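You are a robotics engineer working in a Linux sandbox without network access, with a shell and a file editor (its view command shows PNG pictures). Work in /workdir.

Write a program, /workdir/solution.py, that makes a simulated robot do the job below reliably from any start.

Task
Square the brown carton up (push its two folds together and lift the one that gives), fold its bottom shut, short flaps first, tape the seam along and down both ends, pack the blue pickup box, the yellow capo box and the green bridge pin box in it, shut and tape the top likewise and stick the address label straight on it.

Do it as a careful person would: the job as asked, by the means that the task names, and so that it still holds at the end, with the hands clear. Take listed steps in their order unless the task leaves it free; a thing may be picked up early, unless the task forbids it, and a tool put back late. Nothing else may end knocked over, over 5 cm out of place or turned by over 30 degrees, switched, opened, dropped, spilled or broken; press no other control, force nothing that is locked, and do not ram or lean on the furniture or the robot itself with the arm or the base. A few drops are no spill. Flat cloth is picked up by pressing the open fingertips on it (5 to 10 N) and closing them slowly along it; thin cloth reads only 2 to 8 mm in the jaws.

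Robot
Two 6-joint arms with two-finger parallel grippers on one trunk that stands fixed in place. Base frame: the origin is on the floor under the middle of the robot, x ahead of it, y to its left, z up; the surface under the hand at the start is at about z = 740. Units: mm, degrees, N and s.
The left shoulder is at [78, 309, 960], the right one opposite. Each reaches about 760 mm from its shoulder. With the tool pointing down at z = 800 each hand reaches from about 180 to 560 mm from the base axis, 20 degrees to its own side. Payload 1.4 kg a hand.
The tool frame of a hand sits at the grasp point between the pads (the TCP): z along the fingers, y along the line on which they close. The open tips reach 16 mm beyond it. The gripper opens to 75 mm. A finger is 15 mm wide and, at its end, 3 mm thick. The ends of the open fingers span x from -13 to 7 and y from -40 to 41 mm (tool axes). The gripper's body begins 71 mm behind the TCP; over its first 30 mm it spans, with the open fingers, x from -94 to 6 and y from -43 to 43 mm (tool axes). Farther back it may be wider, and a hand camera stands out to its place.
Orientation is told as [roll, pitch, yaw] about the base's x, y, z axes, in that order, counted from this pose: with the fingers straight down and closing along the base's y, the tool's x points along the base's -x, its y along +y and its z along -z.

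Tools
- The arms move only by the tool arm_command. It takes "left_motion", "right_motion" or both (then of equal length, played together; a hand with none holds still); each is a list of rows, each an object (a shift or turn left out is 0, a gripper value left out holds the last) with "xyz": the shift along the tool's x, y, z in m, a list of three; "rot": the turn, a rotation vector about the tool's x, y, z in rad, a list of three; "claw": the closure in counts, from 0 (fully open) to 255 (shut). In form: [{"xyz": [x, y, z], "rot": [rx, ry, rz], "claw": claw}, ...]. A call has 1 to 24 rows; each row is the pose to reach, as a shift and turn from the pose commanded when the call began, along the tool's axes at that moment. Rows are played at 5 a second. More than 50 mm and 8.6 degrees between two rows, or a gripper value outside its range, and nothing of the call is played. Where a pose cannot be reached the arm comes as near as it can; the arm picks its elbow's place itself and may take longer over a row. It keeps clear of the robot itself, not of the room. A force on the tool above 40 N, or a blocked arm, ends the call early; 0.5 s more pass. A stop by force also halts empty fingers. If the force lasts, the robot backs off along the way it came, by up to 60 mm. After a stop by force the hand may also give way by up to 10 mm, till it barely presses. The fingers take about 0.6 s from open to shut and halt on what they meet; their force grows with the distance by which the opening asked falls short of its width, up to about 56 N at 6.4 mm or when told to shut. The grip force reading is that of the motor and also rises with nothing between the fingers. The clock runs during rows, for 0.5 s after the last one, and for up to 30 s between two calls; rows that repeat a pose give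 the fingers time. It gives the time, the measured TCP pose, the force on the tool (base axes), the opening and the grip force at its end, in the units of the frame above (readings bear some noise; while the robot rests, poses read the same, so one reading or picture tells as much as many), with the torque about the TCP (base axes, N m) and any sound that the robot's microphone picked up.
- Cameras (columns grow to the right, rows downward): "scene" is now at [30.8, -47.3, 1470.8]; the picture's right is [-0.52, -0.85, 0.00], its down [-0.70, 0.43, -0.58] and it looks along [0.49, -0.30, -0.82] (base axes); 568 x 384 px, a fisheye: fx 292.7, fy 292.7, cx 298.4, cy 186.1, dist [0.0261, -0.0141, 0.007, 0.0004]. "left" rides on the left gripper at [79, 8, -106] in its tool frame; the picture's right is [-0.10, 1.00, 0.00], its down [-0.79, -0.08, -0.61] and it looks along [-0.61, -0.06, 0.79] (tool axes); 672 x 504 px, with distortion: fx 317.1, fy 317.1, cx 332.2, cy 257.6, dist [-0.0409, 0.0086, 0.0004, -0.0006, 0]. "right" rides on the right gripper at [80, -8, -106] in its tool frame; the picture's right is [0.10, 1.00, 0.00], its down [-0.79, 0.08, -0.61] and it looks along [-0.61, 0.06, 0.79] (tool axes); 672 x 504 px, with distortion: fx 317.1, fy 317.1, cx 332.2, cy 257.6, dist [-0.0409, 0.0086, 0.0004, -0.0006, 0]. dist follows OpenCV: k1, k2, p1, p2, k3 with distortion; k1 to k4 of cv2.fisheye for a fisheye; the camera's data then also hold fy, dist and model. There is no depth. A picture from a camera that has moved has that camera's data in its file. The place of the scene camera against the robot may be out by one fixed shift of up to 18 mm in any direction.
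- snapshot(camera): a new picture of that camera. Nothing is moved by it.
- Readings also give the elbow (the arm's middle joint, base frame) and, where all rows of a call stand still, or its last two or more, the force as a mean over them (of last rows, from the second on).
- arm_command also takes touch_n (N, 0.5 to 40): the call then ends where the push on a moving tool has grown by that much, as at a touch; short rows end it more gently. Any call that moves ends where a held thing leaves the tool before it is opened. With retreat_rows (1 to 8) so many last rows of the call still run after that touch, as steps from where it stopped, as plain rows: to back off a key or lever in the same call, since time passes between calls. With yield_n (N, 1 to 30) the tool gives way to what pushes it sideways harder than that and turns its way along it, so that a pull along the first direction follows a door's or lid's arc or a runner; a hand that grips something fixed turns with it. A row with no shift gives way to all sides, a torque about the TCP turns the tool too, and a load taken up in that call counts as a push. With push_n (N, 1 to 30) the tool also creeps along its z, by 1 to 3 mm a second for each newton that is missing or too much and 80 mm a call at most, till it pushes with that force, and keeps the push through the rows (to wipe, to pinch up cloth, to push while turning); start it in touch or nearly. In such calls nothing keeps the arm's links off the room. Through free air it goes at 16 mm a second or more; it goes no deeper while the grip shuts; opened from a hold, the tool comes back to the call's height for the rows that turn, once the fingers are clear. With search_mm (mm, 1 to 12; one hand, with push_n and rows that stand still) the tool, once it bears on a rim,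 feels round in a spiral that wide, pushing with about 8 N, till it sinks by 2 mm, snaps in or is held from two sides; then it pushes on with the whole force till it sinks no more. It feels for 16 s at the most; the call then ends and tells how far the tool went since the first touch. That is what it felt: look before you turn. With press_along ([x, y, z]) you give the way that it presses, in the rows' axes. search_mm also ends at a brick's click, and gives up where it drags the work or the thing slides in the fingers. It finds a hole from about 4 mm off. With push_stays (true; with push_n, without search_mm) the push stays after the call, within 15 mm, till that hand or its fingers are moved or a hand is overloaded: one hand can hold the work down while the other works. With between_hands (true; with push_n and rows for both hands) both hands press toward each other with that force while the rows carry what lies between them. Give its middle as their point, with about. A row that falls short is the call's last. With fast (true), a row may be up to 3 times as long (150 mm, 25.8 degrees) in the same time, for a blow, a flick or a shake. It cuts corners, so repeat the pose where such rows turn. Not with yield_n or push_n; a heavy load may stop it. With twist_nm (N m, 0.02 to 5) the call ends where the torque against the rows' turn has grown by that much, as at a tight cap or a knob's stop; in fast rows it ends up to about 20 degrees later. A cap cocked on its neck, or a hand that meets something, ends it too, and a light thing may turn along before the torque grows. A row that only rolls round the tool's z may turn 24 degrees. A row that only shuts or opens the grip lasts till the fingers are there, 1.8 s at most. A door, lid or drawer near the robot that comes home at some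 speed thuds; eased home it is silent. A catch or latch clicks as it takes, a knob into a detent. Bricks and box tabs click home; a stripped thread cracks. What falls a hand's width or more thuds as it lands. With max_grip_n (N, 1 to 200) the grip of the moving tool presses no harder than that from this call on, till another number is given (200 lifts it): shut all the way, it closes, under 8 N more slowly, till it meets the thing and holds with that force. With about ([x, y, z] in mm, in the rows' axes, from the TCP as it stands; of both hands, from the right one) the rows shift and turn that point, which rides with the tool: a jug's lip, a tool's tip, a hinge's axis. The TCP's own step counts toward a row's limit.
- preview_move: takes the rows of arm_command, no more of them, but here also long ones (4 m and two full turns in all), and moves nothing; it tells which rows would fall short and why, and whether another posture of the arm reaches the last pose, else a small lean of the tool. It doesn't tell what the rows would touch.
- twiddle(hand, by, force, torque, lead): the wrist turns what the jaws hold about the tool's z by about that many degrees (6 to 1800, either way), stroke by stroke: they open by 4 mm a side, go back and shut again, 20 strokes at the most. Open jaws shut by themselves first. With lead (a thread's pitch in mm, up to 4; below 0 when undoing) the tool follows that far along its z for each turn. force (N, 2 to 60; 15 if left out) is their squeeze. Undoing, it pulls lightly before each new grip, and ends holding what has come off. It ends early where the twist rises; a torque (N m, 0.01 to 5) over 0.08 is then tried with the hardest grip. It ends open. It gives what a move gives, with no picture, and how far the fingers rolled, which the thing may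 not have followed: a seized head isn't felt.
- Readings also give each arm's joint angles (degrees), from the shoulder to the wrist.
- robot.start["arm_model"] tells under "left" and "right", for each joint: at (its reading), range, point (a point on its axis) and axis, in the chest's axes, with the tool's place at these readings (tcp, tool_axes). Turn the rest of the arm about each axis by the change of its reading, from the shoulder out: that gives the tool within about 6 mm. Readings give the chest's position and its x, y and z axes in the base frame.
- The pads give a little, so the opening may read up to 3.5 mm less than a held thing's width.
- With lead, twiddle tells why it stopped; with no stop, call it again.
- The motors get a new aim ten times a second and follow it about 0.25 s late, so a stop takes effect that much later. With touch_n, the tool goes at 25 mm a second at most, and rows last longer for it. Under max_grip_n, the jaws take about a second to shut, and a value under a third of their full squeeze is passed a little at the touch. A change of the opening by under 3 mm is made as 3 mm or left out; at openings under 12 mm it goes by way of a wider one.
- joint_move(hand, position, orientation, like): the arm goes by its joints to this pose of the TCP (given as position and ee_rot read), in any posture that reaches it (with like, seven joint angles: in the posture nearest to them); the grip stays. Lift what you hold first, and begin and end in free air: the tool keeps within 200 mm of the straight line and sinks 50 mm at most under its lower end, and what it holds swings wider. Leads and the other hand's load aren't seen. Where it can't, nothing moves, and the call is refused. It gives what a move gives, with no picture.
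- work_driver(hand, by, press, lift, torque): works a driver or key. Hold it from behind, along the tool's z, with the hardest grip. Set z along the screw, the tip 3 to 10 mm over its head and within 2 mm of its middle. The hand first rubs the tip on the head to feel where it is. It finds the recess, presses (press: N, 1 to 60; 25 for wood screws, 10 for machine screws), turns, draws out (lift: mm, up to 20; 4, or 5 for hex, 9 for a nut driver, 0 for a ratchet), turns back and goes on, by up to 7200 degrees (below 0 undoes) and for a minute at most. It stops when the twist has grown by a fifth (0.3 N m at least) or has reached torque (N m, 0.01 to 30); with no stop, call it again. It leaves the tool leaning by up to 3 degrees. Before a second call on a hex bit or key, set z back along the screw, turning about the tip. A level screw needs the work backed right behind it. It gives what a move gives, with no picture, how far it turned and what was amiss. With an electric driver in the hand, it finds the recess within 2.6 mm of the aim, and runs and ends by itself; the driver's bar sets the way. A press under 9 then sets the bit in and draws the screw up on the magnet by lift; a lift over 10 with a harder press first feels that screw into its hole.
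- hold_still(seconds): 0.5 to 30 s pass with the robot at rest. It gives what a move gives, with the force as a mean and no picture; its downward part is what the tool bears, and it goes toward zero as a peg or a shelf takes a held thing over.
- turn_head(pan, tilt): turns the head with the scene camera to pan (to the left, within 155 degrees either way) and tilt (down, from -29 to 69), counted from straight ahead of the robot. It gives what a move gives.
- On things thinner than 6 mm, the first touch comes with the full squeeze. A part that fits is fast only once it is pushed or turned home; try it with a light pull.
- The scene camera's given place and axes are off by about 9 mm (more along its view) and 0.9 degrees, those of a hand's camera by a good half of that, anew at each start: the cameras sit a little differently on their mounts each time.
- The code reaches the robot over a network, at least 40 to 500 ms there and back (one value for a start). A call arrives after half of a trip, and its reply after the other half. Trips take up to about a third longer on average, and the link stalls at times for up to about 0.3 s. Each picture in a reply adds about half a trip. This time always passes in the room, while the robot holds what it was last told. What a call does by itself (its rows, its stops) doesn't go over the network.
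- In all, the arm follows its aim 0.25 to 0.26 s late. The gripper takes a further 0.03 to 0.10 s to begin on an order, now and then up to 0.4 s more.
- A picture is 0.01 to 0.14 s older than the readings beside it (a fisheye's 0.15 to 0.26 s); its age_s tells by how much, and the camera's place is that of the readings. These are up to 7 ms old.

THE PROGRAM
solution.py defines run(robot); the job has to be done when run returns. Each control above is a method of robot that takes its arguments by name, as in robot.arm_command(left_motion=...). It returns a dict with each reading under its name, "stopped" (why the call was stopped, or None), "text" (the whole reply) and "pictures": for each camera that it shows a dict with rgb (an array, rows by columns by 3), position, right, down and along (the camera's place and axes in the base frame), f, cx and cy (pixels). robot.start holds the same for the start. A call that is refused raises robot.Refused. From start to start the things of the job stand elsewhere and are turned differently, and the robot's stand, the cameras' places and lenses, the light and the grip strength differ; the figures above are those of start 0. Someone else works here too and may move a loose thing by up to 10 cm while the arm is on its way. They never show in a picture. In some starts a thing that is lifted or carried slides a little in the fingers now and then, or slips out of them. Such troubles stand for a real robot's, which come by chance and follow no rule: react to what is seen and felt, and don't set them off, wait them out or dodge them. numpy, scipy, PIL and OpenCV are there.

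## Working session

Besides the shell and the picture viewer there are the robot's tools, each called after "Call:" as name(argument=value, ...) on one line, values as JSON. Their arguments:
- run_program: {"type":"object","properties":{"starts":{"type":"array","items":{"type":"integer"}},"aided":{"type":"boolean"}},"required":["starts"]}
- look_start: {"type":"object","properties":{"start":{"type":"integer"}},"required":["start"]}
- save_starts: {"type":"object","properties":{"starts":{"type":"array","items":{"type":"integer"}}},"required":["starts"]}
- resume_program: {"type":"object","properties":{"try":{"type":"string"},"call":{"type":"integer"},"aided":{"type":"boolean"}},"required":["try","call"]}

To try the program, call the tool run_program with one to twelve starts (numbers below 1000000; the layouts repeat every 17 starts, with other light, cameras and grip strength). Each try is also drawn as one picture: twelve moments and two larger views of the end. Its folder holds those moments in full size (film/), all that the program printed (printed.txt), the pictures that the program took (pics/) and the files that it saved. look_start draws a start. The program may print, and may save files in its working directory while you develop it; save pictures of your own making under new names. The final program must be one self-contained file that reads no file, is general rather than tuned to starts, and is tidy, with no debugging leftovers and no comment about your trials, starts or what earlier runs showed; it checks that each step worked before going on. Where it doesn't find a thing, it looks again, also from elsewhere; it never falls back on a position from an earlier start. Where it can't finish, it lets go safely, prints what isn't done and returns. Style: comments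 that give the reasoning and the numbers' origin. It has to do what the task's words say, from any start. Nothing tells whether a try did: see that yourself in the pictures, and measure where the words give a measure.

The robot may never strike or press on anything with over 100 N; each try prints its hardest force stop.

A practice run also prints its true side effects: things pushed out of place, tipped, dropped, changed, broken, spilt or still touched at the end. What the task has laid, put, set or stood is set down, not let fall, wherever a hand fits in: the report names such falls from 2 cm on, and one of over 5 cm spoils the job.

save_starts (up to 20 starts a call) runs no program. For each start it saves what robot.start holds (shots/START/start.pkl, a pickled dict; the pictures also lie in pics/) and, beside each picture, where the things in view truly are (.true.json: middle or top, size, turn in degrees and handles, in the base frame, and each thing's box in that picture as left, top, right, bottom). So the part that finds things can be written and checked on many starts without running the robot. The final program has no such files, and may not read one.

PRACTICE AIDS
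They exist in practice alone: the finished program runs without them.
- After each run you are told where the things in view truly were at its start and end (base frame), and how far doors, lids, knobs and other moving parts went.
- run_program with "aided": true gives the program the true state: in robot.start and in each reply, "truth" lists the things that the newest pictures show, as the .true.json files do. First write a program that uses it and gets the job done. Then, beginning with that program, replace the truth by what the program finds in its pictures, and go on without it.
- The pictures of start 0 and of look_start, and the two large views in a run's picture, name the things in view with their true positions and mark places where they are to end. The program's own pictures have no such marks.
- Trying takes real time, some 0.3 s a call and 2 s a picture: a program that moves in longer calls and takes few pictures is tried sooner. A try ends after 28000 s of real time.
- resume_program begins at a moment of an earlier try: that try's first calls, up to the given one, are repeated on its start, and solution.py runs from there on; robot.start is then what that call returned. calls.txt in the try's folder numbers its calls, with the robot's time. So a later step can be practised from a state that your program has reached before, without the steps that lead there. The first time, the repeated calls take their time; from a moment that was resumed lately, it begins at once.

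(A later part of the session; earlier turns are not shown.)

```bash
cd /workdir; sed -n 1,330p src/e_job.py
```

```text
# --------------------------------------------------------------------- the job

def stowed(arm):
    """A pose beside the trunk, from which the arm hides nothing of the table."""
    return Pose([90, -560 * arm.side, 950], rpy(0, 0, -120 if arm.side > 0 else 85))


def ready(arm):
    """A pose high above the arm's own side of the table."""
    return Pose([290, -420 * arm.side, 1050], rpy(0, -15, -25 * arm.side))


def leaning(toward, by, camera):
    """Tool axes with the fingers leaning from straight down, and the camera on the given side."""
    return axes(sind(by) * unit(toward) - cosd(by) * Z, np.asarray(camera, float))


def touching(spot, inward, R):
    """The pose at which the foremost edge of the shut fingertips meets a face at this spot."""
    return tip_at(spot - (abs(inward @ R[:, :2]) @ [7.5, 3]) * inward, R)


def pinching(arm, flap, end, slant, along, depth, back=0):
    """The pose at which a hand holds a long flap: coming from its own side, slanted to the flap's edge."""
    inward, u = -end * flap.R[:, 1], flap.R[:, 0] * arm.side * np.sign(flap.R[1, 0])
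    return Pose(flap.p - (along + 10 * back) * u + (depth - FLAP / 2 - back * (depth + 22)) * inward,
                axes(cosd(slant) * u + sind(slant) * inward, cosd(slant) * inward - sind(slant) * u))


def taking(box, pitch, roll, flip, along=0):
    """The pose at which a hand holds a box across its width, by its upper 13 mm, so far toward the camera's side."""
    return tip_at(box.at(-along * cosd(flip), z=box.half[2] - 13), box.R @ rot_z(flip) @ rpy(roll, pitch, 0))


def box_balls(box, tool):
    """Balls round a box, in the frame of the tool that holds it."""
    inner = np.array(list(itertools.product((-1, 0, 1), (-1, 1), (-1, 1)))) * (box.half - 8)
    return np.column_stack([(box.p + inner @ box.R.T - tool.p) @ tool.R, np.full(len(inner), 10)])


class Job:
    def __init__(self, robot):
        self.body = Body(robot)
        self.left, self.right = self.body.arms
        self.carton, self.weight = None, 1.0
        self.things = {}        # name: blocks of what else stands on the table

    def other(self, arm):
        return self.left if arm is self.right else self.right

    def shape(self, arm, width=None):
        return Shape(arm, arm.width if width is None else width, arm.load)

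    def around(self, carton=None, without=(), other=None):
        """The obstacles: the things, the carton (as it is, or as given) and maybe another arm."""
        blocks = [b for name, some in self.things.items() if name not in without for b in some]
        return Obstacles(blocks + (carton or self.carton).blocks(without), other)

    def travel(self, goals, widths=None, exact=True):
        """Takes arms by free ways to their goals, one after the other."""
        for arm, goal in goals.items():
            other = self.other(arm)
            shape = self.shape(arm, max((widths or {}).get(arm, 0), arm.width))
            if arm is next(iter(goals)) and len(goals) > 1 and Obstacles([], (self.shape(other), other.goal)).spare(shape, goal) < -3:
                self.travel({other: ready(other)}, exact=False)
            arm.trim = np.zeros(6)
            rows = route(shape, self.around(other=(self.shape(other), other.goal)), arm.goal, goal)
            if not self.body.play({arm: rows + rows[-1:]}, widths):
                raise Trouble(f"the {arm.name} arm met something on its way")
        if exact:
            self.body.settle(*goals)

    # ---------------------------------------------------------------- squaring

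    def square_up(self, shift=85.0):
        body, left, right, flat = self.body, self.left, self.right, self.carton
        u = flat.R[:, 0]

        def at(angle):
            """The carton on its way up; it is pushed to the right to make room for the left hand."""
            return Carton(flat.p + u * shift * np.clip((angle - 88) / 4, 0, 1), flat.R, angle)

        def hold(angle, force, y, roll, R):
            # The left fingers lean toward the carton, so that only their lowest edge meets the fold:
            # on the upper layer, a push would hold the carton shut.
            late, raised = np.clip((angle - 88) / 4, 0, 1), np.clip((angle - 65) / 20, 0, 1)
            tip = at(angle).at(-LONG / 2 - 4 - 2 * raised, y, 3 - CARD + 18 * raised)
            return tip_at(tip, R @ rpy(-roll - late * (57 - roll), 0, 0)).pushing(force * u - np.clip((60 - angle) / 3, 0, 7) * Z, tip)

        def lead(angle, force, y, R):
            # The fold lies against the side of the right fingers, 18 mm up, where they are 10 mm from
            # their middle; from 110 degrees on, their tip bears on the wall.
            depth = np.clip(angle / 5, 4, 18)
            out = CARD + 3 + depth * max(0.385, -cosd(angle) / sind(angle))
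            tip = at(angle).at(LONG / 2 + WIDE * cosd(angle) + out, y, WIDE * sind(angle) - depth)
            along = unit(at(angle).at(-LONG / 2, y) - tip) - np.clip((angle - 100) / 50, 0, 1) * Z
            return tip_at(tip, R).pushing(force * unit(along), tip)

        near = {a: self.around(at(a)) for a in (2, 46, 88, 92, 135)}
        options = []
        for y, roll, pitch, yaw in itertools.product((0, -25, 25, -42, 42), (43, 37, 31), (0, 10, 20), (0, 12, -12)):
            way = (y, roll, flat.R @ rot_z(90 + yaw) @ rot_y(-pitch))
            stations = [(hold(2, 0, *way).shifted(-8 * u + 30 * Z), near[2]), (hold(2, 30, *way), near[88]),
                        (hold(92, 6, *way), near[92])]
            options.append((abs(y) / 300 + pitch / 100 + abs(yaw) / 100 + (43 - roll) / 40,
                            self.shape(left, 0), stations, way))
        by_left = best_of(options, "hold the left fold")
        options = []
        for pitch, yaw in itertools.product((0, 15, 28, -12), (0, 15, -15)):
            way = (by_left[0], flat.R @ rot_z(90 + yaw) @ rpy(0, -pitch, 0))
            stations = [(lead(a, f, *way), near[a]) for a, f in ((2, 30), (46, 10), (88, 5), (92, 5), (135, 8))]
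            options.append((abs(pitch) / 100 + abs(yaw) / 100, self.shape(right, 0), stations, way))
        by_right = best_of(options, "lead the right fold")

        def push(*steps, speed=40):
            body.play({left: [hold(a, f * (0.7 if a > 40 else 1), *by_left) for a, f in steps],
                       right: [lead(a, f, *by_right) for a, f in steps]})

        def ramp(a, b, n):
            return np.linspace(a, b, n + 1)[1:]

        foot, fold = hold(2, 0, *by_left).pushing(7 * Z), lead(2, 0, *by_right)
        foot = Pose(foot.p, foot.R)
        self.travel({left: foot.shifted(-9 * u + 30 * Z), right: fold.shifted(10 * u + 30 * Z)}, {left: 0, right: 0}, False)
        body.move({left: foot.shifted(-8 * u + 3 * Z), right: fold.shifted(10 * u + 2 * Z)}, speed=30)
        body.settle(left, right, within=2)
        body.move({left: foot.shifted(-2 * Z).pushing(2 * u), right: lead(2, 2, *by_right)}, speed=15)
        def span():
            return np.linalg.norm(np.subtract(*(arm.pose.p + TIP * arm.pose.R[:, 2] for arm in body.arms)))

        push(*ramp((2, 2), (2, 10), 4), *ramp((2, 10), (11, 13), 5), (11, 13), (11, 13))
        flat_span = span()
        for force in (28, 33, 36):
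            push(*ramp((11, 13), (13, force), 7), (13, force), (13, force), *ramp((13, force), (24, 18), 4),
                 *ramp((24, 18), (36, 13), 5), (36, 13))
            DEV.note(force, round(span() - flat_span, 1)); self.check('f')  #dev
            if span() < flat_span - 11:     # open to 36 degrees, the folds are 17 mm nearer
                break
            push(*ramp((36, 13), (11, 13), 9))
        else:
            raise Trouble("the carton does not open")
        push(*ramp((36, 13), (54, 6), 6), *ramp((54, 6), (88, 3), 12), *ramp((88, 3), (92, 3), 9))
        self.check('90')  #dev
        push(*ramp((92, 3), (120, 4), 10))
        self.check('120')  #dev
        push(*ramp((120, 4), (137, 6), 7))
        self.check('137')  #dev
        push(*ramp((137, 6), (137, 10), 4))
        self.check('137+')  #dev
        push(*ramp((137, 10), (132, 3), 4), *ramp((132, 3), (92, 0), 10))
        body.move({left: left.goal.shifted(-25 * u + 15 * Z), right: right.goal.shifted(40 * u + 10 * Z)}, speed=60)
        self.check('released')  #dev
        self.carton = at(92).folded(85)

    # ---------------------------------------------------------------- turning

    def slide(self, goal):
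        """Moves the lying carton over the table between the fingertips, low down, where they don't skew it."""
        body, first = self.body, self.carton
        way, sense = first.way_to(goal, 12), np.sign(turn_of(goal.R @ first.R.T)[2])
        near = [(carton, self.around(carton)) for carton in way[::4]]

        def press(arm, carton, gap, lean, aside, follow):
            wall = carton.wall(arm.name)
            spot = wall.at(x=np.sign(wall.R[2, 0]) * (32 - WIDE / 2), z=-CARD / 2) + 32 * sense * arm.side * np.cross(Z, carton.R[:, 0])
            u = rot_z(aside) @ (follow * carton.R[:, 0] + (1 - follow) * way[6].R[:, 0])
            return touching(spot, wall.R[:, 2], leaning(-arm.side * u, lean, np.cross(u, Z))).shifted(-gap * wall.R[:, 2])

        hows = {}
        for arm in body.arms:
            shape = self.shape(arm, 0)
            hows[arm] = best_of([(abs(how[0] - 32) / 60 + abs(how[1]) / 100 + (1 - how[2]) / 10, shape,
                                  [(press(arm, carton, 0, *how), around) for carton, around in near] +
                                  [(press(arm, carton, 15, *how), around) for carton, around in (near[0], near[-1])], how)
                                 for how in itertools.product((26, 32, 40, 50), (0, 15, -15, 30, -30), (1, 0.5, 0))], "slide the carton")
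        self.travel({arm: press(arm, first, 15, *how) for arm, how in hows.items()}, dict.fromkeys(hows, 0))
        body.move({arm: press(arm, first, -5, *how) for arm, how in hows.items()}, speed=30)
        self.check('held')  #dev
        body.play({arm: [press(arm, carton, -5, *how).pushing(1.5 * carton.wall(arm.name).R[:, 2]) for carton in way + way[-1:]]
                   for arm, how in hows.items()})
        body.move({arm: press(arm, goal, 15, *how) for arm, how in hows.items()}, speed=40)
        self.check('slid'); say('   plan', goal)  #dev
        self.carton = goal

    def stand_up(self, goal, ahead=25):
        """Takes the lying carton by the upper flap of its near end, and rolls it onto the goal.

        The flap's crease would not bear the carton, so its far edge stays on the table all the way.
        """
        body, arm, end, first = self.body, self.left, goal.upper_end, self.carton
        key = ("back" if first.R[2, 2] > 0 else "front", end)
        way = first.way_to(goal, 24)
        bends = np.interp(range(25), (0, 16, 24), (ahead, ahead, 0))
        near = [(carton, bend, self.around(carton, without=[key])) for carton, bend in zip(way[::4], bends[::4])]

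        def grasp(carton, bend, back, slant, along, depth):
            flap, u = carton.flap(*key, -bend), carton.R[:, 0]
            inward = -end * flap.R[:, 1]
            return Pose(flap.p + along * u + (depth - FLAP / 2 - back * (depth + 22)) * inward - back * 10 * u,
                        axes(cosd(slant) * u + sind(slant) * inward, inward))

        def entry(back, *how):
            return Pose(grasp(first, 0, back, *how).p, grasp(first, ahead, back, *how).R)

        shape = self.shape(arm, 30)
        how = best_of([(abs(how[1] + 20) / 150 + (18 - how[2]) / 30 + abs(how[0] - 30) / 60, shape,
                        [(entry(1, *how), near[0][2]), (entry(0, *how), near[0][2]), (grasp(goal, 0, 1, *how), near[-1][2])] +
                        [(grasp(carton, bend, 0, *how), around) for carton, bend, around in near], how)
                       for how in itertools.product((22, 30, 40, 50), (0, -20, -40), (18, 12))], "hold a flap")
        self.travel({arm: entry(1, *how)}, {arm: 40})
        body.move({arm: entry(0, *how)}, speed=50)
        self.check('in')  #dev
        body.move({arm: grasp(first, ahead, 0, *how)}, speed=30, widths={arm: 0})
        body.grip({arm: 0})
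        self.check('gripped')  #dev
        DEV.note('width', arm.width)  #dev
        for k in range(1, 25, 4):
            body.play({arm: [grasp(carton, bend, 0, *how).pushing(Z) for carton, bend in zip(way[k:k + 4], bends[k:])]})
            self.check('turn'); say('   plan', way[k + 3]); DEV.note('       ', arm.pose.p - arm.goal.p, turn_of(arm.pose.R @ arm.goal.R.T))  #dev
        body.move({arm: grasp(goal, 0, 0, *how)})
        body.grip({arm: 24})
        body.move({arm: grasp(goal, 0, 1, *how)}, speed=60)
        self.check('let go')  #dev
        self.carton = goal

    # ---------------------------------------------------------------- folding

    def hold_flap(self, arm, goal, alongs, other=None):
        """Takes the upright near flap in the jaws, so that the hand also has room with the carton at the goal.

        Returns the hand's pose as a function of the carton and of how far (0 to 1) it has backed off.
        """
        key, shape = (goal.near_side, goal.upper_end), self.shape(arm, 30)
        places = [(self.carton, self.around(without=[key])), (goal, self.around(goal, [key], other))]
        how = best_of([(abs(how[0] - 45) / 100 + abs(alongs[0] - how[1]) / 60, shape,
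                        [(pinching(arm, carton.flap(*key), key[1], *how, back), around)
                         for carton, around in places for back in (0, 1)], how)
                       for how in itertools.product((22, 30, 38, 45, 55, 65, 78, 90), alongs, (18,))], "hold a flap")

        def grasp(carton, back=0):
            return pinching(arm, carton.flap(*key), key[1], *how, back)

        self.travel({arm: grasp(self.carton, 1)}, {arm: 34})
        self.body.move({arm: grasp(self.carton)}, speed=60)
        self.body.grip({arm: 0})
        return grasp

    def fold_short(self, arm):
        """Folds the short flap on this arm's side, while the other hand holds the near long flap."""
        body, carton, other = self.body, self.carton, self.other(arm)
        end, inward, holding, held = carton.upper_end, -arm.side * carton.R[:, 0], other.goal, carton.near_side
        near = -carton.wall(held).R[:, 2]

        def bent(angle):
            return carton.folded(np.interp(angle, (0, 25), (carton.square, 89)), held).bent({(arm.name, end): angle})

        def on_flap(angle, force, lean, pitch, spin):
            flap, late = bent(angle).flap(arm.name, end), np.interp(angle, (55, 100), (0, 1))
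            lean = np.interp(angle, (100, 140), (lean, 0.7 * lean))
            R = axes(np.tan(np.radians([lean, pitch])) @ [inward, -near] - Z, near) @ rot_z(-late * spin * arm.side)
            beside = max(11 + np.tan(np.radians(pitch)) * (FLAP + 4 - 62 * cosd(angle)),
                         np.interp(angle + 12 * arm.side, (45, 100, 120, 150), (0, 90, 90, 65)))
            spot = flap.at(x=np.sign(flap.R[:, 0] @ near) * (WIDE / 2 - beside), y=end * (62 - FLAP / 2), z=-CARD / 2)
            return touching(spot, flap.R[:, 2], R).pushing(force * flap.R[:, 2], spot)

        shape = self.shape(arm, 0)
        around = {a: self.around(bent(max(a, 0)), other=(self.shape(other), holding)) for a in (-18, 15, 45, 70, 90, 115, 130, 147)}
        how = best_of([(abs(how[0] - 15) / 60 + how[1] / 30 + abs(how[2] - 90) / 200, shape,
                        [(on_flap(a, 5 * (a > 0), *how), room) for a, room in around.items()], how)
                       for how in itertools.product((5, 15, 25, 30, 35), (0, 4, 8, 12, 18, 24), (90, 70, 110))], "fold a short flap")

        def push(poses):
            body.play({arm: poses, other: [holding.pushing(-pose.force * [1, 1, 0], pose.p) for pose in poses]})

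        def note(what):  #dev
            self.check(what); f = self.seen.flap(arm.name, end); tip = arm.pose.p + 16 * arm.pose.R[:, 2]  #dev
            DEV.note('      ', *[(a.pose.p - a.goal.p) for a in body.arms], 'F', arm.force_at(tip) @ f.R, 'tip', (tip - f.p) @ f.R)  #dev
        self.travel({arm: on_flap(-18, 0, *how)}, {arm: 0})
        push([on_flap(a, np.interp(a, (0, 35), (1, 5.5)), *how) for a in np.arange(-14, 47, 5)])
        note('46')  #dev
        push([on_flap(a, 5, *how) for a in np.arange(50, 99, 4)])
        note('98')  #dev
        push([on_flap(102, 5, *how).pushing(n * carton.R[:, 0] * np.sign(near @ np.cross(Z, carton.R[:, 0]))) for n in (1, 2, 2, 0, -2, -2, 0, 2, 2, 1)])
        note('wiggled')  #dev
        push([on_flap(a, 5, *how) for a in (*range(105, 150, 5), 148, 148)])
        note('148')  #dev
        push([on_flap(a, np.interp(a, (80, 145), (0, 4)), *how) for a in range(140, 60, -10)])
        body.move({arm: arm.goal.shifted(30 * Z)})
        self.check('released')  #dev
        self.carton = bent(85)

    def crease(self, side):
        """Squeezes a folded short flap against its wall, so that it stays down by itself.

        A crease keeps about half of its greatest bend. The jaws stand astride the wall, so the carton
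        feels no push.
        """
        body, arm, carton, end = self.body, self.right, self.carton, self.carton.upper_end
        wall, key = carton.wall(side), (side, end)
        far = wall.R[:, 0] * np.sign(wall.R[0, 0])
        hinge = carton.flap(*key, 0).at(y=-end * FLAP / 2)

        def astride(depth, gap, width, lean, across):
            tip = hinge + across * far - depth * Z + (width / 2 - CARD / 2 - gap) * wall.R[:, 2]
            return tip_at(tip, leaning(far, lean, -far))

        shape, around = self.shape(arm, 52), self.around(without=[key])
        how = best_of([(how[0] / 100 + abs(how[1]) / 200, shape,
                        [(astride(depth, 5, 52, *how), around) for depth in (-50, 30)] + [(astride(30, 0, 10, *how), around)], how)
                       for how in itertools.product((0, 8, 16, 24), range(-30, 31, 10))], "crease a flap")
        self.travel({arm: astride(-50, 6, 52, *how)}, {arm: 52})
        body.move({arm: [astride(depth, 6, 52, *how).pushing(-force * Z) for depth, force in ((-25, 0), (0, 7), (15, 7), (30, 6))]}, speed=35)
        def note(what):  #dev
            self.check(what); tip = arm.pose.p + 16 * arm.pose.R[:, 2]  #dev
            DEV.note('      ', arm.pose.p - arm.goal.p, 'F', arm.force_at(tip), 'tip', (tip - self.seen.flap(*key, 0).at(y=-end * FLAP / 2)) @ wall.R, arm.width)  #dev
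        note('down')  #dev
        for width, force in ((36, 4), (14, 3)):
            body.move({arm: astride(30, 0, width, *how).pushing(-force * Z)}, speed=20, widths={arm: width})
            note('pinch')  #dev
        body.move({arm: astride(30, 6, 52, *how).pushing(-2 * Z)}, speed=40, widths={arm: 52})
        body.move({arm: astride(-40, 6, 52, *how)}, speed=60)
        note('creased')  #dev
        self.carton = carton.bent({key: 88})

    def fold_long(self, side, goal):
        """Takes a long flap by its left corner and rolls it down; then slides the carton by it to the goal.

        The crease yields at 0.5 N m, which would tip the carton over. Pressed down with 8 N, 6 cm
```

```bash
cd /workdir; sed -n 330,620p src/e_job.py; cat tmp/e83.py
```

```text
        The crease yields at 0.5 N m, which would tip the carton over. Pressed down with 8 N, 6 cm
        inside the wall, the carton stands firm, and the table takes all of the load.
        """
        body, arm, first, end = self.body, self.left, self.carton, self.carton.upper_end
        key, upright = (side, end), first.flaps[side, end]

        def grasp(carton, angle, force, back, slant):
            pose, wall = pinching(arm, carton.flap(*key, angle), end, slant, LONG / 2 - 14 + 42 * back, 12), carton.wall(side)
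            return pose.pushing(-force * Z, pose.p + (64 - (pose.p - wall.p) @ wall.R[:, 2]) * wall.R[:, 2])

        shape, before, after = self.shape(arm, 30), self.around(without=[key]), self.around(goal, [key])
        slant = best_of([(abs(slant - 22) / 50, shape,
                          [(grasp(first, *step, slant), before) for step in ((upright, 0, 1), (upright, 0, 0), (35, 8, 0), (55, 8, 0))] +
                          [(grasp(first, 84, 8, 0, slant), Obstacles([]))] + [(grasp(goal, 50, 0, back, slant), after) for back in (0, 1)],
                          slant) for slant in (22, 15, 8, 30)], "hold a long flap")
        self.travel({arm: grasp(first, upright, 0, 1, slant)}, {arm: 34})
        body.move({arm: grasp(first, upright, 0, 0, slant)}, speed=50)
        body.grip({arm: 0})
        self.check(f'gripped {arm.width}')  #dev
        for angles in (range(5, 46, 5), (*range(50, 86, 5), 88, 88, 88)):
            body.play({arm: [grasp(first, a, min(8, 1 + a / 4), 0, slant) for a in angles]})
            self.check(f'roll {angles[-1]} {arm.width}'); DEV.note('       ', arm.pose.p - arm.goal.p, turn_of(arm.pose.R @ arm.goal.R.T))  #dev
        body.play({arm: [grasp(first, a, max(0, a - 54) / 4, 0, slant) for a in (*range(80, 54, -5), 52, 52)]})
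        body.move({arm: [grasp(carton, 52, 0, 0, slant).pushing(self.weight / 3 * Z) for carton in first.way_to(goal, 4)]}, speed=40, spin=15)
        self.check(f'moved'); say('   plan', goal); DEV.note('       ', arm.pose.p - arm.goal.p, turn_of(arm.pose.R @ arm.goal.R.T))  #dev
        body.grip({arm: 30})
        body.move({arm: grasp(goal, 50, 0, 1, slant)}, speed=60)
        self.check('released')  #dev
        self.carton = goal.bent({key: 45})

    # ---------------------------------------------------------------- taping

    def take_gun(self):
        """Takes the gun by its handle. Where the wrist can't turn far enough, the jaws turn the gun."""
        body, arm, gun = self.body, self.right, self.gun
        self.held = gun_in_tool(SLANT)

        def grasp(turned, up):
            return Pose(gun.p + gun.R @ HANDLE + up * Z, rot_z(turned) @ gun.R @ self.held.R.T)

        turned = next((a for a in range(0, 30, 2) if min(arm.room(grasp(a, up)) for up in (0, 70)) > 3), None)
        DEV.note('dry', 'turned', turned)  #dev
        self.travel({arm: grasp(turned, 70)}, {arm: 60})
        body.move({arm: grasp(turned, 0)}, speed=50)
        body.grip({arm: 0})
        body.grip({arm: 0})
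        del self.things["red tape gun"]
        arm.load = np.column_stack([self.held.p + GUN_BALLS[:, :3] @ self.held.R.T, GUN_BALLS[:, 3]])
        arm.weight, arm.weight_at = GUN_WEIGHT, self.held.p + self.held.R @ GUN_MIDDLE
        self.gun_grasp = grasp(turned, 0)
        body.move({arm: [grasp(turned, up) for up in (0, 80)]}, speed=60)

    def put_gun_back(self):
        body, arm, grasp = self.body, self.right, self.gun_grasp
        self.travel({arm: grasp.shifted(60 * Z)})
        body.move({arm: [grasp.shifted(8 * Z)]}, speed=50)
        body.move({arm: [grasp, grasp.pushing(-arm.weight * Z, grasp.p + grasp.R @ arm.weight_at)]}, speed=15)
        arm.load, arm.weight = None, 0.0
        body.move({arm: grasp})
        body.grip({arm: 55})
        body.move({arm: grasp.shifted(70 * Z)}, speed=80)
        gun = Pose(grasp.p + grasp.R @ self.held.p, grasp.R @ self.held.R)
        self.things["red tape gun"] = gun_blocks(gun)

    def fingertips(self, s, w, above, force, lean, heading, roll):
        """The left hand's pose with its fingertips on the shut face, s mm along the seam and w mm behind it."""
        way = self.carton.way
        toward, tip = -rot_z(heading) @ way, self.carton.middle + s * way + w * np.cross(way, Z) + (FACE + above) * Z
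        return touching(tip, -Z, leaning(toward, lean, -toward) @ rot_z(roll)).pushing(-force * Z, tip)

    def hold_shut(self):
        """Presses both long flaps down with the left hand, a fingertip on each; the jaws close as they sink."""
        body, arm, carton = self.body, self.left, self.carton
        shut = carton.bent({(side, carton.upper_end): 90 for side in carton.SIDES})
        shape, around = self.shape(arm, OPEN), self.around(shut)
        lean = best_of([(lean / 100, shape, [(self.fingertips(60, 0, *step, lean, 0, 0), around) for step in ((70, 0), (0, 14))], lean)
                        for lean in (42, 46, 52, 60)], "hold the flaps shut")
        self.travel({arm: self.fingertips(60, 0, 70, 0, lean, 0, 0)}, {arm: OPEN})
        for above, force, width in ((42, 0, OPEN), (25, 5, 62), (13, 8, 44), (3, 12, 28), (0, 14, 18)):
            body.move({arm: self.fingertips(60, 0, above, force, lean, 0, 0)}, speed=30, widths={arm: width})
        self.check(f'shut'); DEV.note('      ', arm.pose.p - arm.goal.p, arm.force_at(arm.pose.p + 16 * arm.pose.R[:, 2]), arm.width)  #dev
        self.carton = shut

    def rolling(self, s, lean, force, gap=0.0):
        roller, press = on_seam(self.carton, s)
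        return wielding(self.held, roller - gap * press, gun_axes(self.carton.way, lean)).pushing(force * press, roller)

    def tape(self):
        """Lays one strip: up the right end, along the seam and down the left end.

        The tape sticks under 4 N or more. On an edge that push would throw the soft arm off its way,
        so the roller goes round the edges just clear of them.
        """
        body, left, right = self.body, self.left, self.right
        top, edge = LONG / 2 + CARD - 10, LONG / 2 + CARD + np.pi / 2 * ROLLER
        wall, foot = edge + 12, edge + LEG

        def roll(*steps, speed=30):
            rows = right.line([self.rolling(*step) for step in steps], speed)
            body.play({right: rows, left: [hold.pushing(-0.6 * row.force * [1, 1, 0]) for row in rows]} if hold.force.any() else {right: rows})
            self.check(f'roll {np.round(steps[-1])}'); p = right.pose.p + right.pose.R @ self.held.p; g = right.goal.p + right.goal.R @ self.held.p  #dev
            DEV.note('      roller', (p - self.seen.middle) @ self.seen.R, 'err', (p - g) @ self.seen.R, 'F', right.force_at(p) @ self.seen.R, 'w', right.width, left.pose.p - left.goal.p)  #dev

        def feel(s, lean):
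            """Rests the roller on a face, too lightly to stick, and so learns where that face is."""
            body.settle(right)
            for _ in range(5):
                roll((s, lean, 0), (s, lean, 2), speed=15)
                roller, press = on_seam(self.carton, s)
                beyond = (right.pose.p + right.pose.R @ self.held.p - roller) @ press
                self.carton = self.carton.moved(self.carton.middle + beyond * press, self.carton.R)
                if abs(beyond) < 3:
                    return
            raise Trouble("the roller does not find the carton")

        def round_edge(first, last, leans):
            roll((first, leans[0], 0, 0), *[(s, lean, 0, 6) for s, lean in zip(np.linspace(first, last, 5), np.linspace(*leans, 5))])

        def let_go():
            body.move({left: [Pose(left.pose.p, left.goal.R), Pose(left.pose.p + 45 * unit(Z - left.goal.R[:, 2]), left.goal.R)]}, speed=60)

        self.travel({right: self.rolling(-foot, -5, 0, 50)}, exact=False)
        self.hold_shut()
        hold = left.goal
        body.move({right: self.rolling(-foot, -5, 0, 10)}, speed=60)
        feel(-foot, -5)
        roll((-foot, -5, 6), (-wall, -5, 6))
        round_edge(-wall, -top, (-5, 0))
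        feel(-top, 0)
        roll((-top, 0, 7), (0, 5, 7))
        # Half of the strip holds the flaps. The left hand makes room, and comes back behind the gun.
        let_go()
        last_leg = [self.rolling(s, 49, force) for s, force in ((top, 0), (wall, 6), (foot, 6))]
        shape, behind = self.shape(left, 0), self.around(other=(self.shape(right), *last_leg))
        how = best_of([(abs(how[0] - 50) / 300 + how[1] / 200 + how[2] / 100 + abs(how[3] + 30) / 300 + abs(how[4]) / 600, shape,
                        [(self.fingertips(*how[:2], above, force, *how[2:]), behind) for above, force in ((0, 13), (30, 0))], how)
                       for how in itertools.product((50, 85, 15), (32, 45, 58), (46, 54, 62, 75), range(-70, -9, 15), range(-90, 46, 45))],
                      "steady the carton")
        self.travel({left: Pose([330, 380, 1080], rpy(0, -30, 10))}, {left: 0}, exact=False)
        hold = left.goal
        roll((top, 35, 7))
        roll((top, 35, 2), (top, 49, 1))
        self.travel({left: self.fingertips(*how[:2], 30, 0, *how[2:])})
        body.move({left: [self.fingertips(*how[:2], 0, force, *how[2:]) for force in (0, 14)]}, speed=25)
        hold = left.goal
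        round_edge(top, wall + 3, (49, 49))
        feel(wall + 3, 49)
        roll((wall + 3, 49, 5), (foot + 5, 49, 5))
        roll((foot + 5, 33, 5))     # below 41 degrees the blade bears on the wall, and cuts
        roll((foot + 5, 45, 0), (foot + 5, 45, 0, 10))
        let_go()
        self.travel({left: Pose([330, 380, 1080], rpy(0, -30, 10))}, exact=False)
        body.move({right: self.rolling(foot, 30, 0, 35).shifted(90 * Z)}, speed=80)

    def tip_over(self, goal, pivot, force=5.0):
        """Turns the carton a quarter about its length, onto the goal.

        The fingertips squeeze its ends at the pivot (y and z in its axes). That is 6 cm off its middle
        of mass, so it swings round by its own weight as they lift it.
        """
        body, first = self.body, self.carton
        way = first.way_to(goal, 18)
        lifts = np.interp(range(19), (0, 6, 14, 18), (0, 8, 8, 0))
        near = [(carton, self.around(carton)) for carton in way[::6]]

        def press(arm, carton, gap, lean, aside, spin):
            inward = -arm.side * carton.R[:, 0]
            spot = carton.middle + carton.R @ [arm.side * (LONG / 2 + CARD), *pivot]
            return touching(spot, inward, leaning(rot_z(aside) @ inward, lean, np.cross(carton.R[:, 0], Z)) @ rot_z(spin)).shifted(-gap * inward)

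        hows = {}
        for arm in body.arms:
            hows[arm] = best_of([(abs(how[0] - 45) / 60 + abs(abs(how[1]) - 15) / 100 + abs(how[2]) / 300, self.shape(arm, 0),
                                  [(press(arm, carton, 0, *how), around) for carton, around in near] +
                                  [(press(arm, carton, 15, *how), around) for carton, around in (near[0], near[-1])], how)
                                 for how in itertools.product((32, 40, 50, 60), (0, 15, -15, 30, -30, -40, -50), (0, 30, -30))], "turn the carton")

        def squeeze(steps):
            body.play({arm: [press(arm, carton, -2, *how).shifted(lift * Z).pushing(-newtons * arm.side * carton.R[:, 0] + 0.06 * lift * Z)
                             for carton, lift, newtons in steps] for arm, how in hows.items()})
            self.check('tip'); say('   plan', steps[-1][0])  #dev
            DEV.note('      ', *[(a.pose.p + 16 * a.pose.R[:, 2] - self.seen.middle) @ self.seen.R for a in body.arms], *[a.pose.p - a.goal.p for a in body.arms])  #dev

        self.travel({arm: press(arm, first, 15, *how) for arm, how in hows.items()}, dict.fromkeys(hows, 0))
        body.move({arm: press(arm, first, -2, *how) for arm, how in hows.items()}, speed=30)
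        squeeze([(first, 0, newtons) for newtons in np.linspace(0, force, 5)])
        for k in (1, 7, 13):
            squeeze([(carton, lift, force) for carton, lift in zip(way[k:k + 6], lifts[k:])])
        squeeze([(goal, -3, newtons) for newtons in np.linspace(force, 0, 5)])
        body.move({arm: press(arm, goal, 15, *how) for arm, how in hows.items()}, speed=40)
        self.check('tipped')  #dev
        self.carton = goal

    # ---------------------------------------------------------------- packing

    def carry(self, arm, name, take, put, up):
        """Takes a box with the tool at one pose and sets it down at the other, coming from up."""
        body, box = self.body, self.things[name][0]
        self.travel({arm: take.shifted(50 * Z)}, {arm: OPEN})
        body.move({arm: take}, speed=60)
        body.grip({arm: 0}, max_grip_n=30)
        DEV.note('width', arm.width, body.reply[arm.name + '_grip_force'])  #dev
        del self.things[name]
        arm.load = box_balls(box, take)
        body.move({arm: take.shifted(50 * Z)}, speed=80)
        DEV.note('lifted', arm.pose.p - arm.goal.p, arm.force_at(arm.pose.p))  #dev
        self.travel({arm: put.shifted(up)})
        body.move({arm: put.shifted(up * 14 / up[2])}, speed=70)
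        body.settle(arm)
        body.move({arm: put.shifted(-2 * Z)}, speed=25)
        DEV.note('down', arm.pose.p - arm.goal.p, arm.force_at(arm.pose.p))  #dev
        body.grip({arm: 2 * box.half[1] + 7}, max_grip_n=200)
        arm.load = None
        body.move({arm: put.shifted(up)}, speed=80)
        turned = put.R @ take.R.T
        self.things[name] = [Block(put.p + turned @ (box.p - take.p), rot_z(atan2d(*(turned @ box.R)[1::-1, 0])), 2 * box.half)]

    def relay(self, name):
        """Moves a box to where the right hand can take it from straight above."""
        box, spots = self.things[name][0], []
        around = self.around(without=[name])
        for x, y, yaw in itertools.product(range(250, 430, 30), range(-90, 151, 30), (0, 45, 90, 135)):
            spot = Block([x, y, box.p[2]], rot_z(yaw), 2 * box.half)
            if x > self.front + 70 and around.gaps(spot.p + np.linspace(-1, 1, 5)[:, None] * spot.R[:, 0] * spot.half[0])[1:].min() > 60:
                spots.append((np.hypot(x - 330, y) / 300, spot))
        spots = [(cost, spot) for cost, spot in sorted(spots, key=lambda s: s[0]) if max(
            ease(self.shape(self.right, OPEN), [(taking(spot, 8, 0, flip, 12).shifted(up * Z), around) for up in (0, 50)])
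            for flip in (0, 180)) > 0.9][:24]
        options = []
        for arm in self.body.arms:
            shape = self.shape(arm, OPEN)
            for how in itertools.product(range(-60, 61, 10), (0, 12, -12, 24, -24), (0, 180)):
                take = taking(box, *how)
                stations = [(take.shifted(up * Z), around) for up in (0, 50)]
                if ease(shape, stations, 0) > 0:
                    for (cost, spot), turned in itertools.product(spots, (0, 180)):
                        put = taking(spot, how[0], 0, how[2] + turned)
                        options.append((cost + abs(how[0]) / 100 + abs(how[1]) / 25, shape,
                                        [(put.shifted(up * Z), around) for up in (0, 50)] + stations, (arm, take, put)))
        arm, take, put = best_of(options, "fetch the " + name)
        DEV.note('dry', arm.name, put.p)  #dev
        self.carry(arm, name, take, put, 50 * Z)
        if arm is self.left:
            self.travel({arm: ready(arm)}, exact=False)

    def pack(self, name, lane, floor):
        """Sets a box down in the carton: lengthwise, midway between its ends, lane mm behind the seam.

        The hand is nearly as long and as wide as the carton. Leaning a little toward the robot, it keeps
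        its wrist off the far flap.
        """
        arm, carton = self.right, self.carton
        far, inside = np.cross(carton.way, Z), Obstacles(carton.blocks())
        for _ in range(3):
            box, around, options = self.things[name][0], self.around(without=[name]), []
            for pitch, flip, lean, along, sense in itertools.product((8, 0), (0, 180), (3, 7, 11), (0, 3, -3), (1, -1)):
                edge = carton.middle + (lane - box.half[1]) * far + (TABLE + floor - carton.middle[2]) * Z
                tilt = turn(-lean * carton.way)
                tilted = Block(edge + tilt @ (box.half[1] * far + box.half[2] * Z),
                               tilt @ axes(Z, sense * carton.way), 2 * box.half)
                take, put = (taking(it, pitch, 0, flip, 2 * pitch - 4 + along) for it in (box, tilted))
                up = (TALL + FLAP + 25 - floor) * Z + (1.4 * lean - lane) * far
                options.append((lean / 100 + abs(along) / 50, self.shape(arm, 2 * box.half[1] + 7),
                                [(take.shifted(h * Z), around) for h in (0, 50)] + [(put.shifted(t * up), inside) for t in (0, 1, 0.3, 0.6)],
                                (take, put, up)))
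            try:
                return self.carry(arm, name, *best_of(options, "pack the " + name, -0.25))
            except Unreachable:
                self.relay(name)
        raise Trouble(f"the {name} stays out of reach")

    def shove(self, name):
        """Pushes a box that the right hand has just set down against the carton's near wall."""
        body, arm, carton, box = self.body, self.right, self.carton, self.things[name][0]
        far, camera = np.cross(carton.way, Z), carton.way * np.sign(carton.way @ arm.goal.R[:, 0])

        def tips(w, up, lean):
            return tip_at(carton.middle + w * far - 4 * camera + (box.p[2] + box.half[2] + up - carton.middle[2]) * Z, leaning(far, lean, camera))

        behind, end = (box.p - carton.middle) @ far + box.half[1] + 17, 2 * box.half[1] - WIDE / 2 + 9
        body.move({arm: tips(20, 110, 8)}, speed=80, widths={arm: 0})
        body.move({arm: [tips(behind, 15, 15), tips(behind, -12, 15)]}, speed=60)
        body.move({arm: tips(end, -12, 3)}, speed=40)
        body.move({arm: [tips(end + 8, 10, 3), tips(0, 160, 3)]}, speed=80)
        self.things[name] = [Block(box.p + (box.half[1] - WIDE / 2 - (box.p - carton.middle) @ far) * far, box.R, 2 * box.half)]

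    def check(self, what):  #dev
        self.seen = true_carton(self, getattr(self, 'seen', self.carton)); say(what, self.seen)  #dev
def run(robot):
    job = dev_job(robot); DEV.quiet=True; b=job.body; L,R=b.arms
    for n in ('blue pickup box','yellow capo box','green bridge pin box'): job.things.pop(n,None)
    job.carton = true_carton(job, Carton([498,-152,792],rot_z(-75)@rot_x(90),88).bent({**{(s,-1):90 for s in Carton.SIDES},('left',1):90,('right',1):90}))
    job.travel({R:ready(R)},exact=False)
    goal=job.carton.set_down(np.array([425,-215,792.]),rot_z(-58)@rot_x(90))
    job.fold_long(goal.far_side,job.carton); job.fold_long(goal.near_side,goal.bent(job.carton.flaps))
    job.travel({L:ready(L)},exact=False); job.carton=true_carton(job,job.carton); true_gun(job)
    job.take_gun(); job.tape(); job.put_gun_back(); job.check('taped')
    job.travel({R:ready(R)},exact=False)
    c=np.array(DEV.truth['address label']['centre'])
    for eye in ([-150,-30,110],[-120,110,30],[-170,0,-10]):
        for roll in (0,30,-30,60,-60,90,-90):
            P=aimed(c+eye,c+[-40,0,0],roll,L)
            if ease(job.shape(L),[(P,job.around())])>0.5: job.travel({L:P}); b.look('left'); break
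```

```bash
cd /workdir; cat tmp/map1.py
```

```text
from off import *
arm=Arm('left'); sh=Shape(arm,3); obs=Obstacles([])
def grasp(carton,key,angle,force,slant):
    pose, wall = pinching(arm, carton.flap(*key, angle), key[1], slant, LONG / 2 - 14, 12), carton.wall(key[0])
    return pose.pushing(-force * Z, pose.p + (64 - (pose.p - wall.p) @ wall.R[:, 2]) * wall.R[:, 2])
for up in (1,):
  for yaw in (-58,-68,-78,-90):
    print('yaw',yaw,'   x=',*[f'{x:13d}' for x in (340,370,400,430,460)])
    for y in (-200,-230,-260,-290):
        s=f'{y:12d}  '
        for x in (340,370,400,430,460):
            c=Carton([0,0,0],rot_z(yaw)@rot_x(90*up),90); c=c.set_down(np.array([x,y,800.]),c.R); o=''
            for side in (c.far_side,c.near_side):
                r=max((min(min(arm.room(grasp(c,(side,up),a,8,sl)),obs.spare(sh,grasp(c,(side,up),a,8,sl))) for a in (35,60,86)),sl) for sl in (8,15,22))
                o+=f'{r[0]:4.0f}/{r[1]:<2d}'
            s+=o
        print(s)
```

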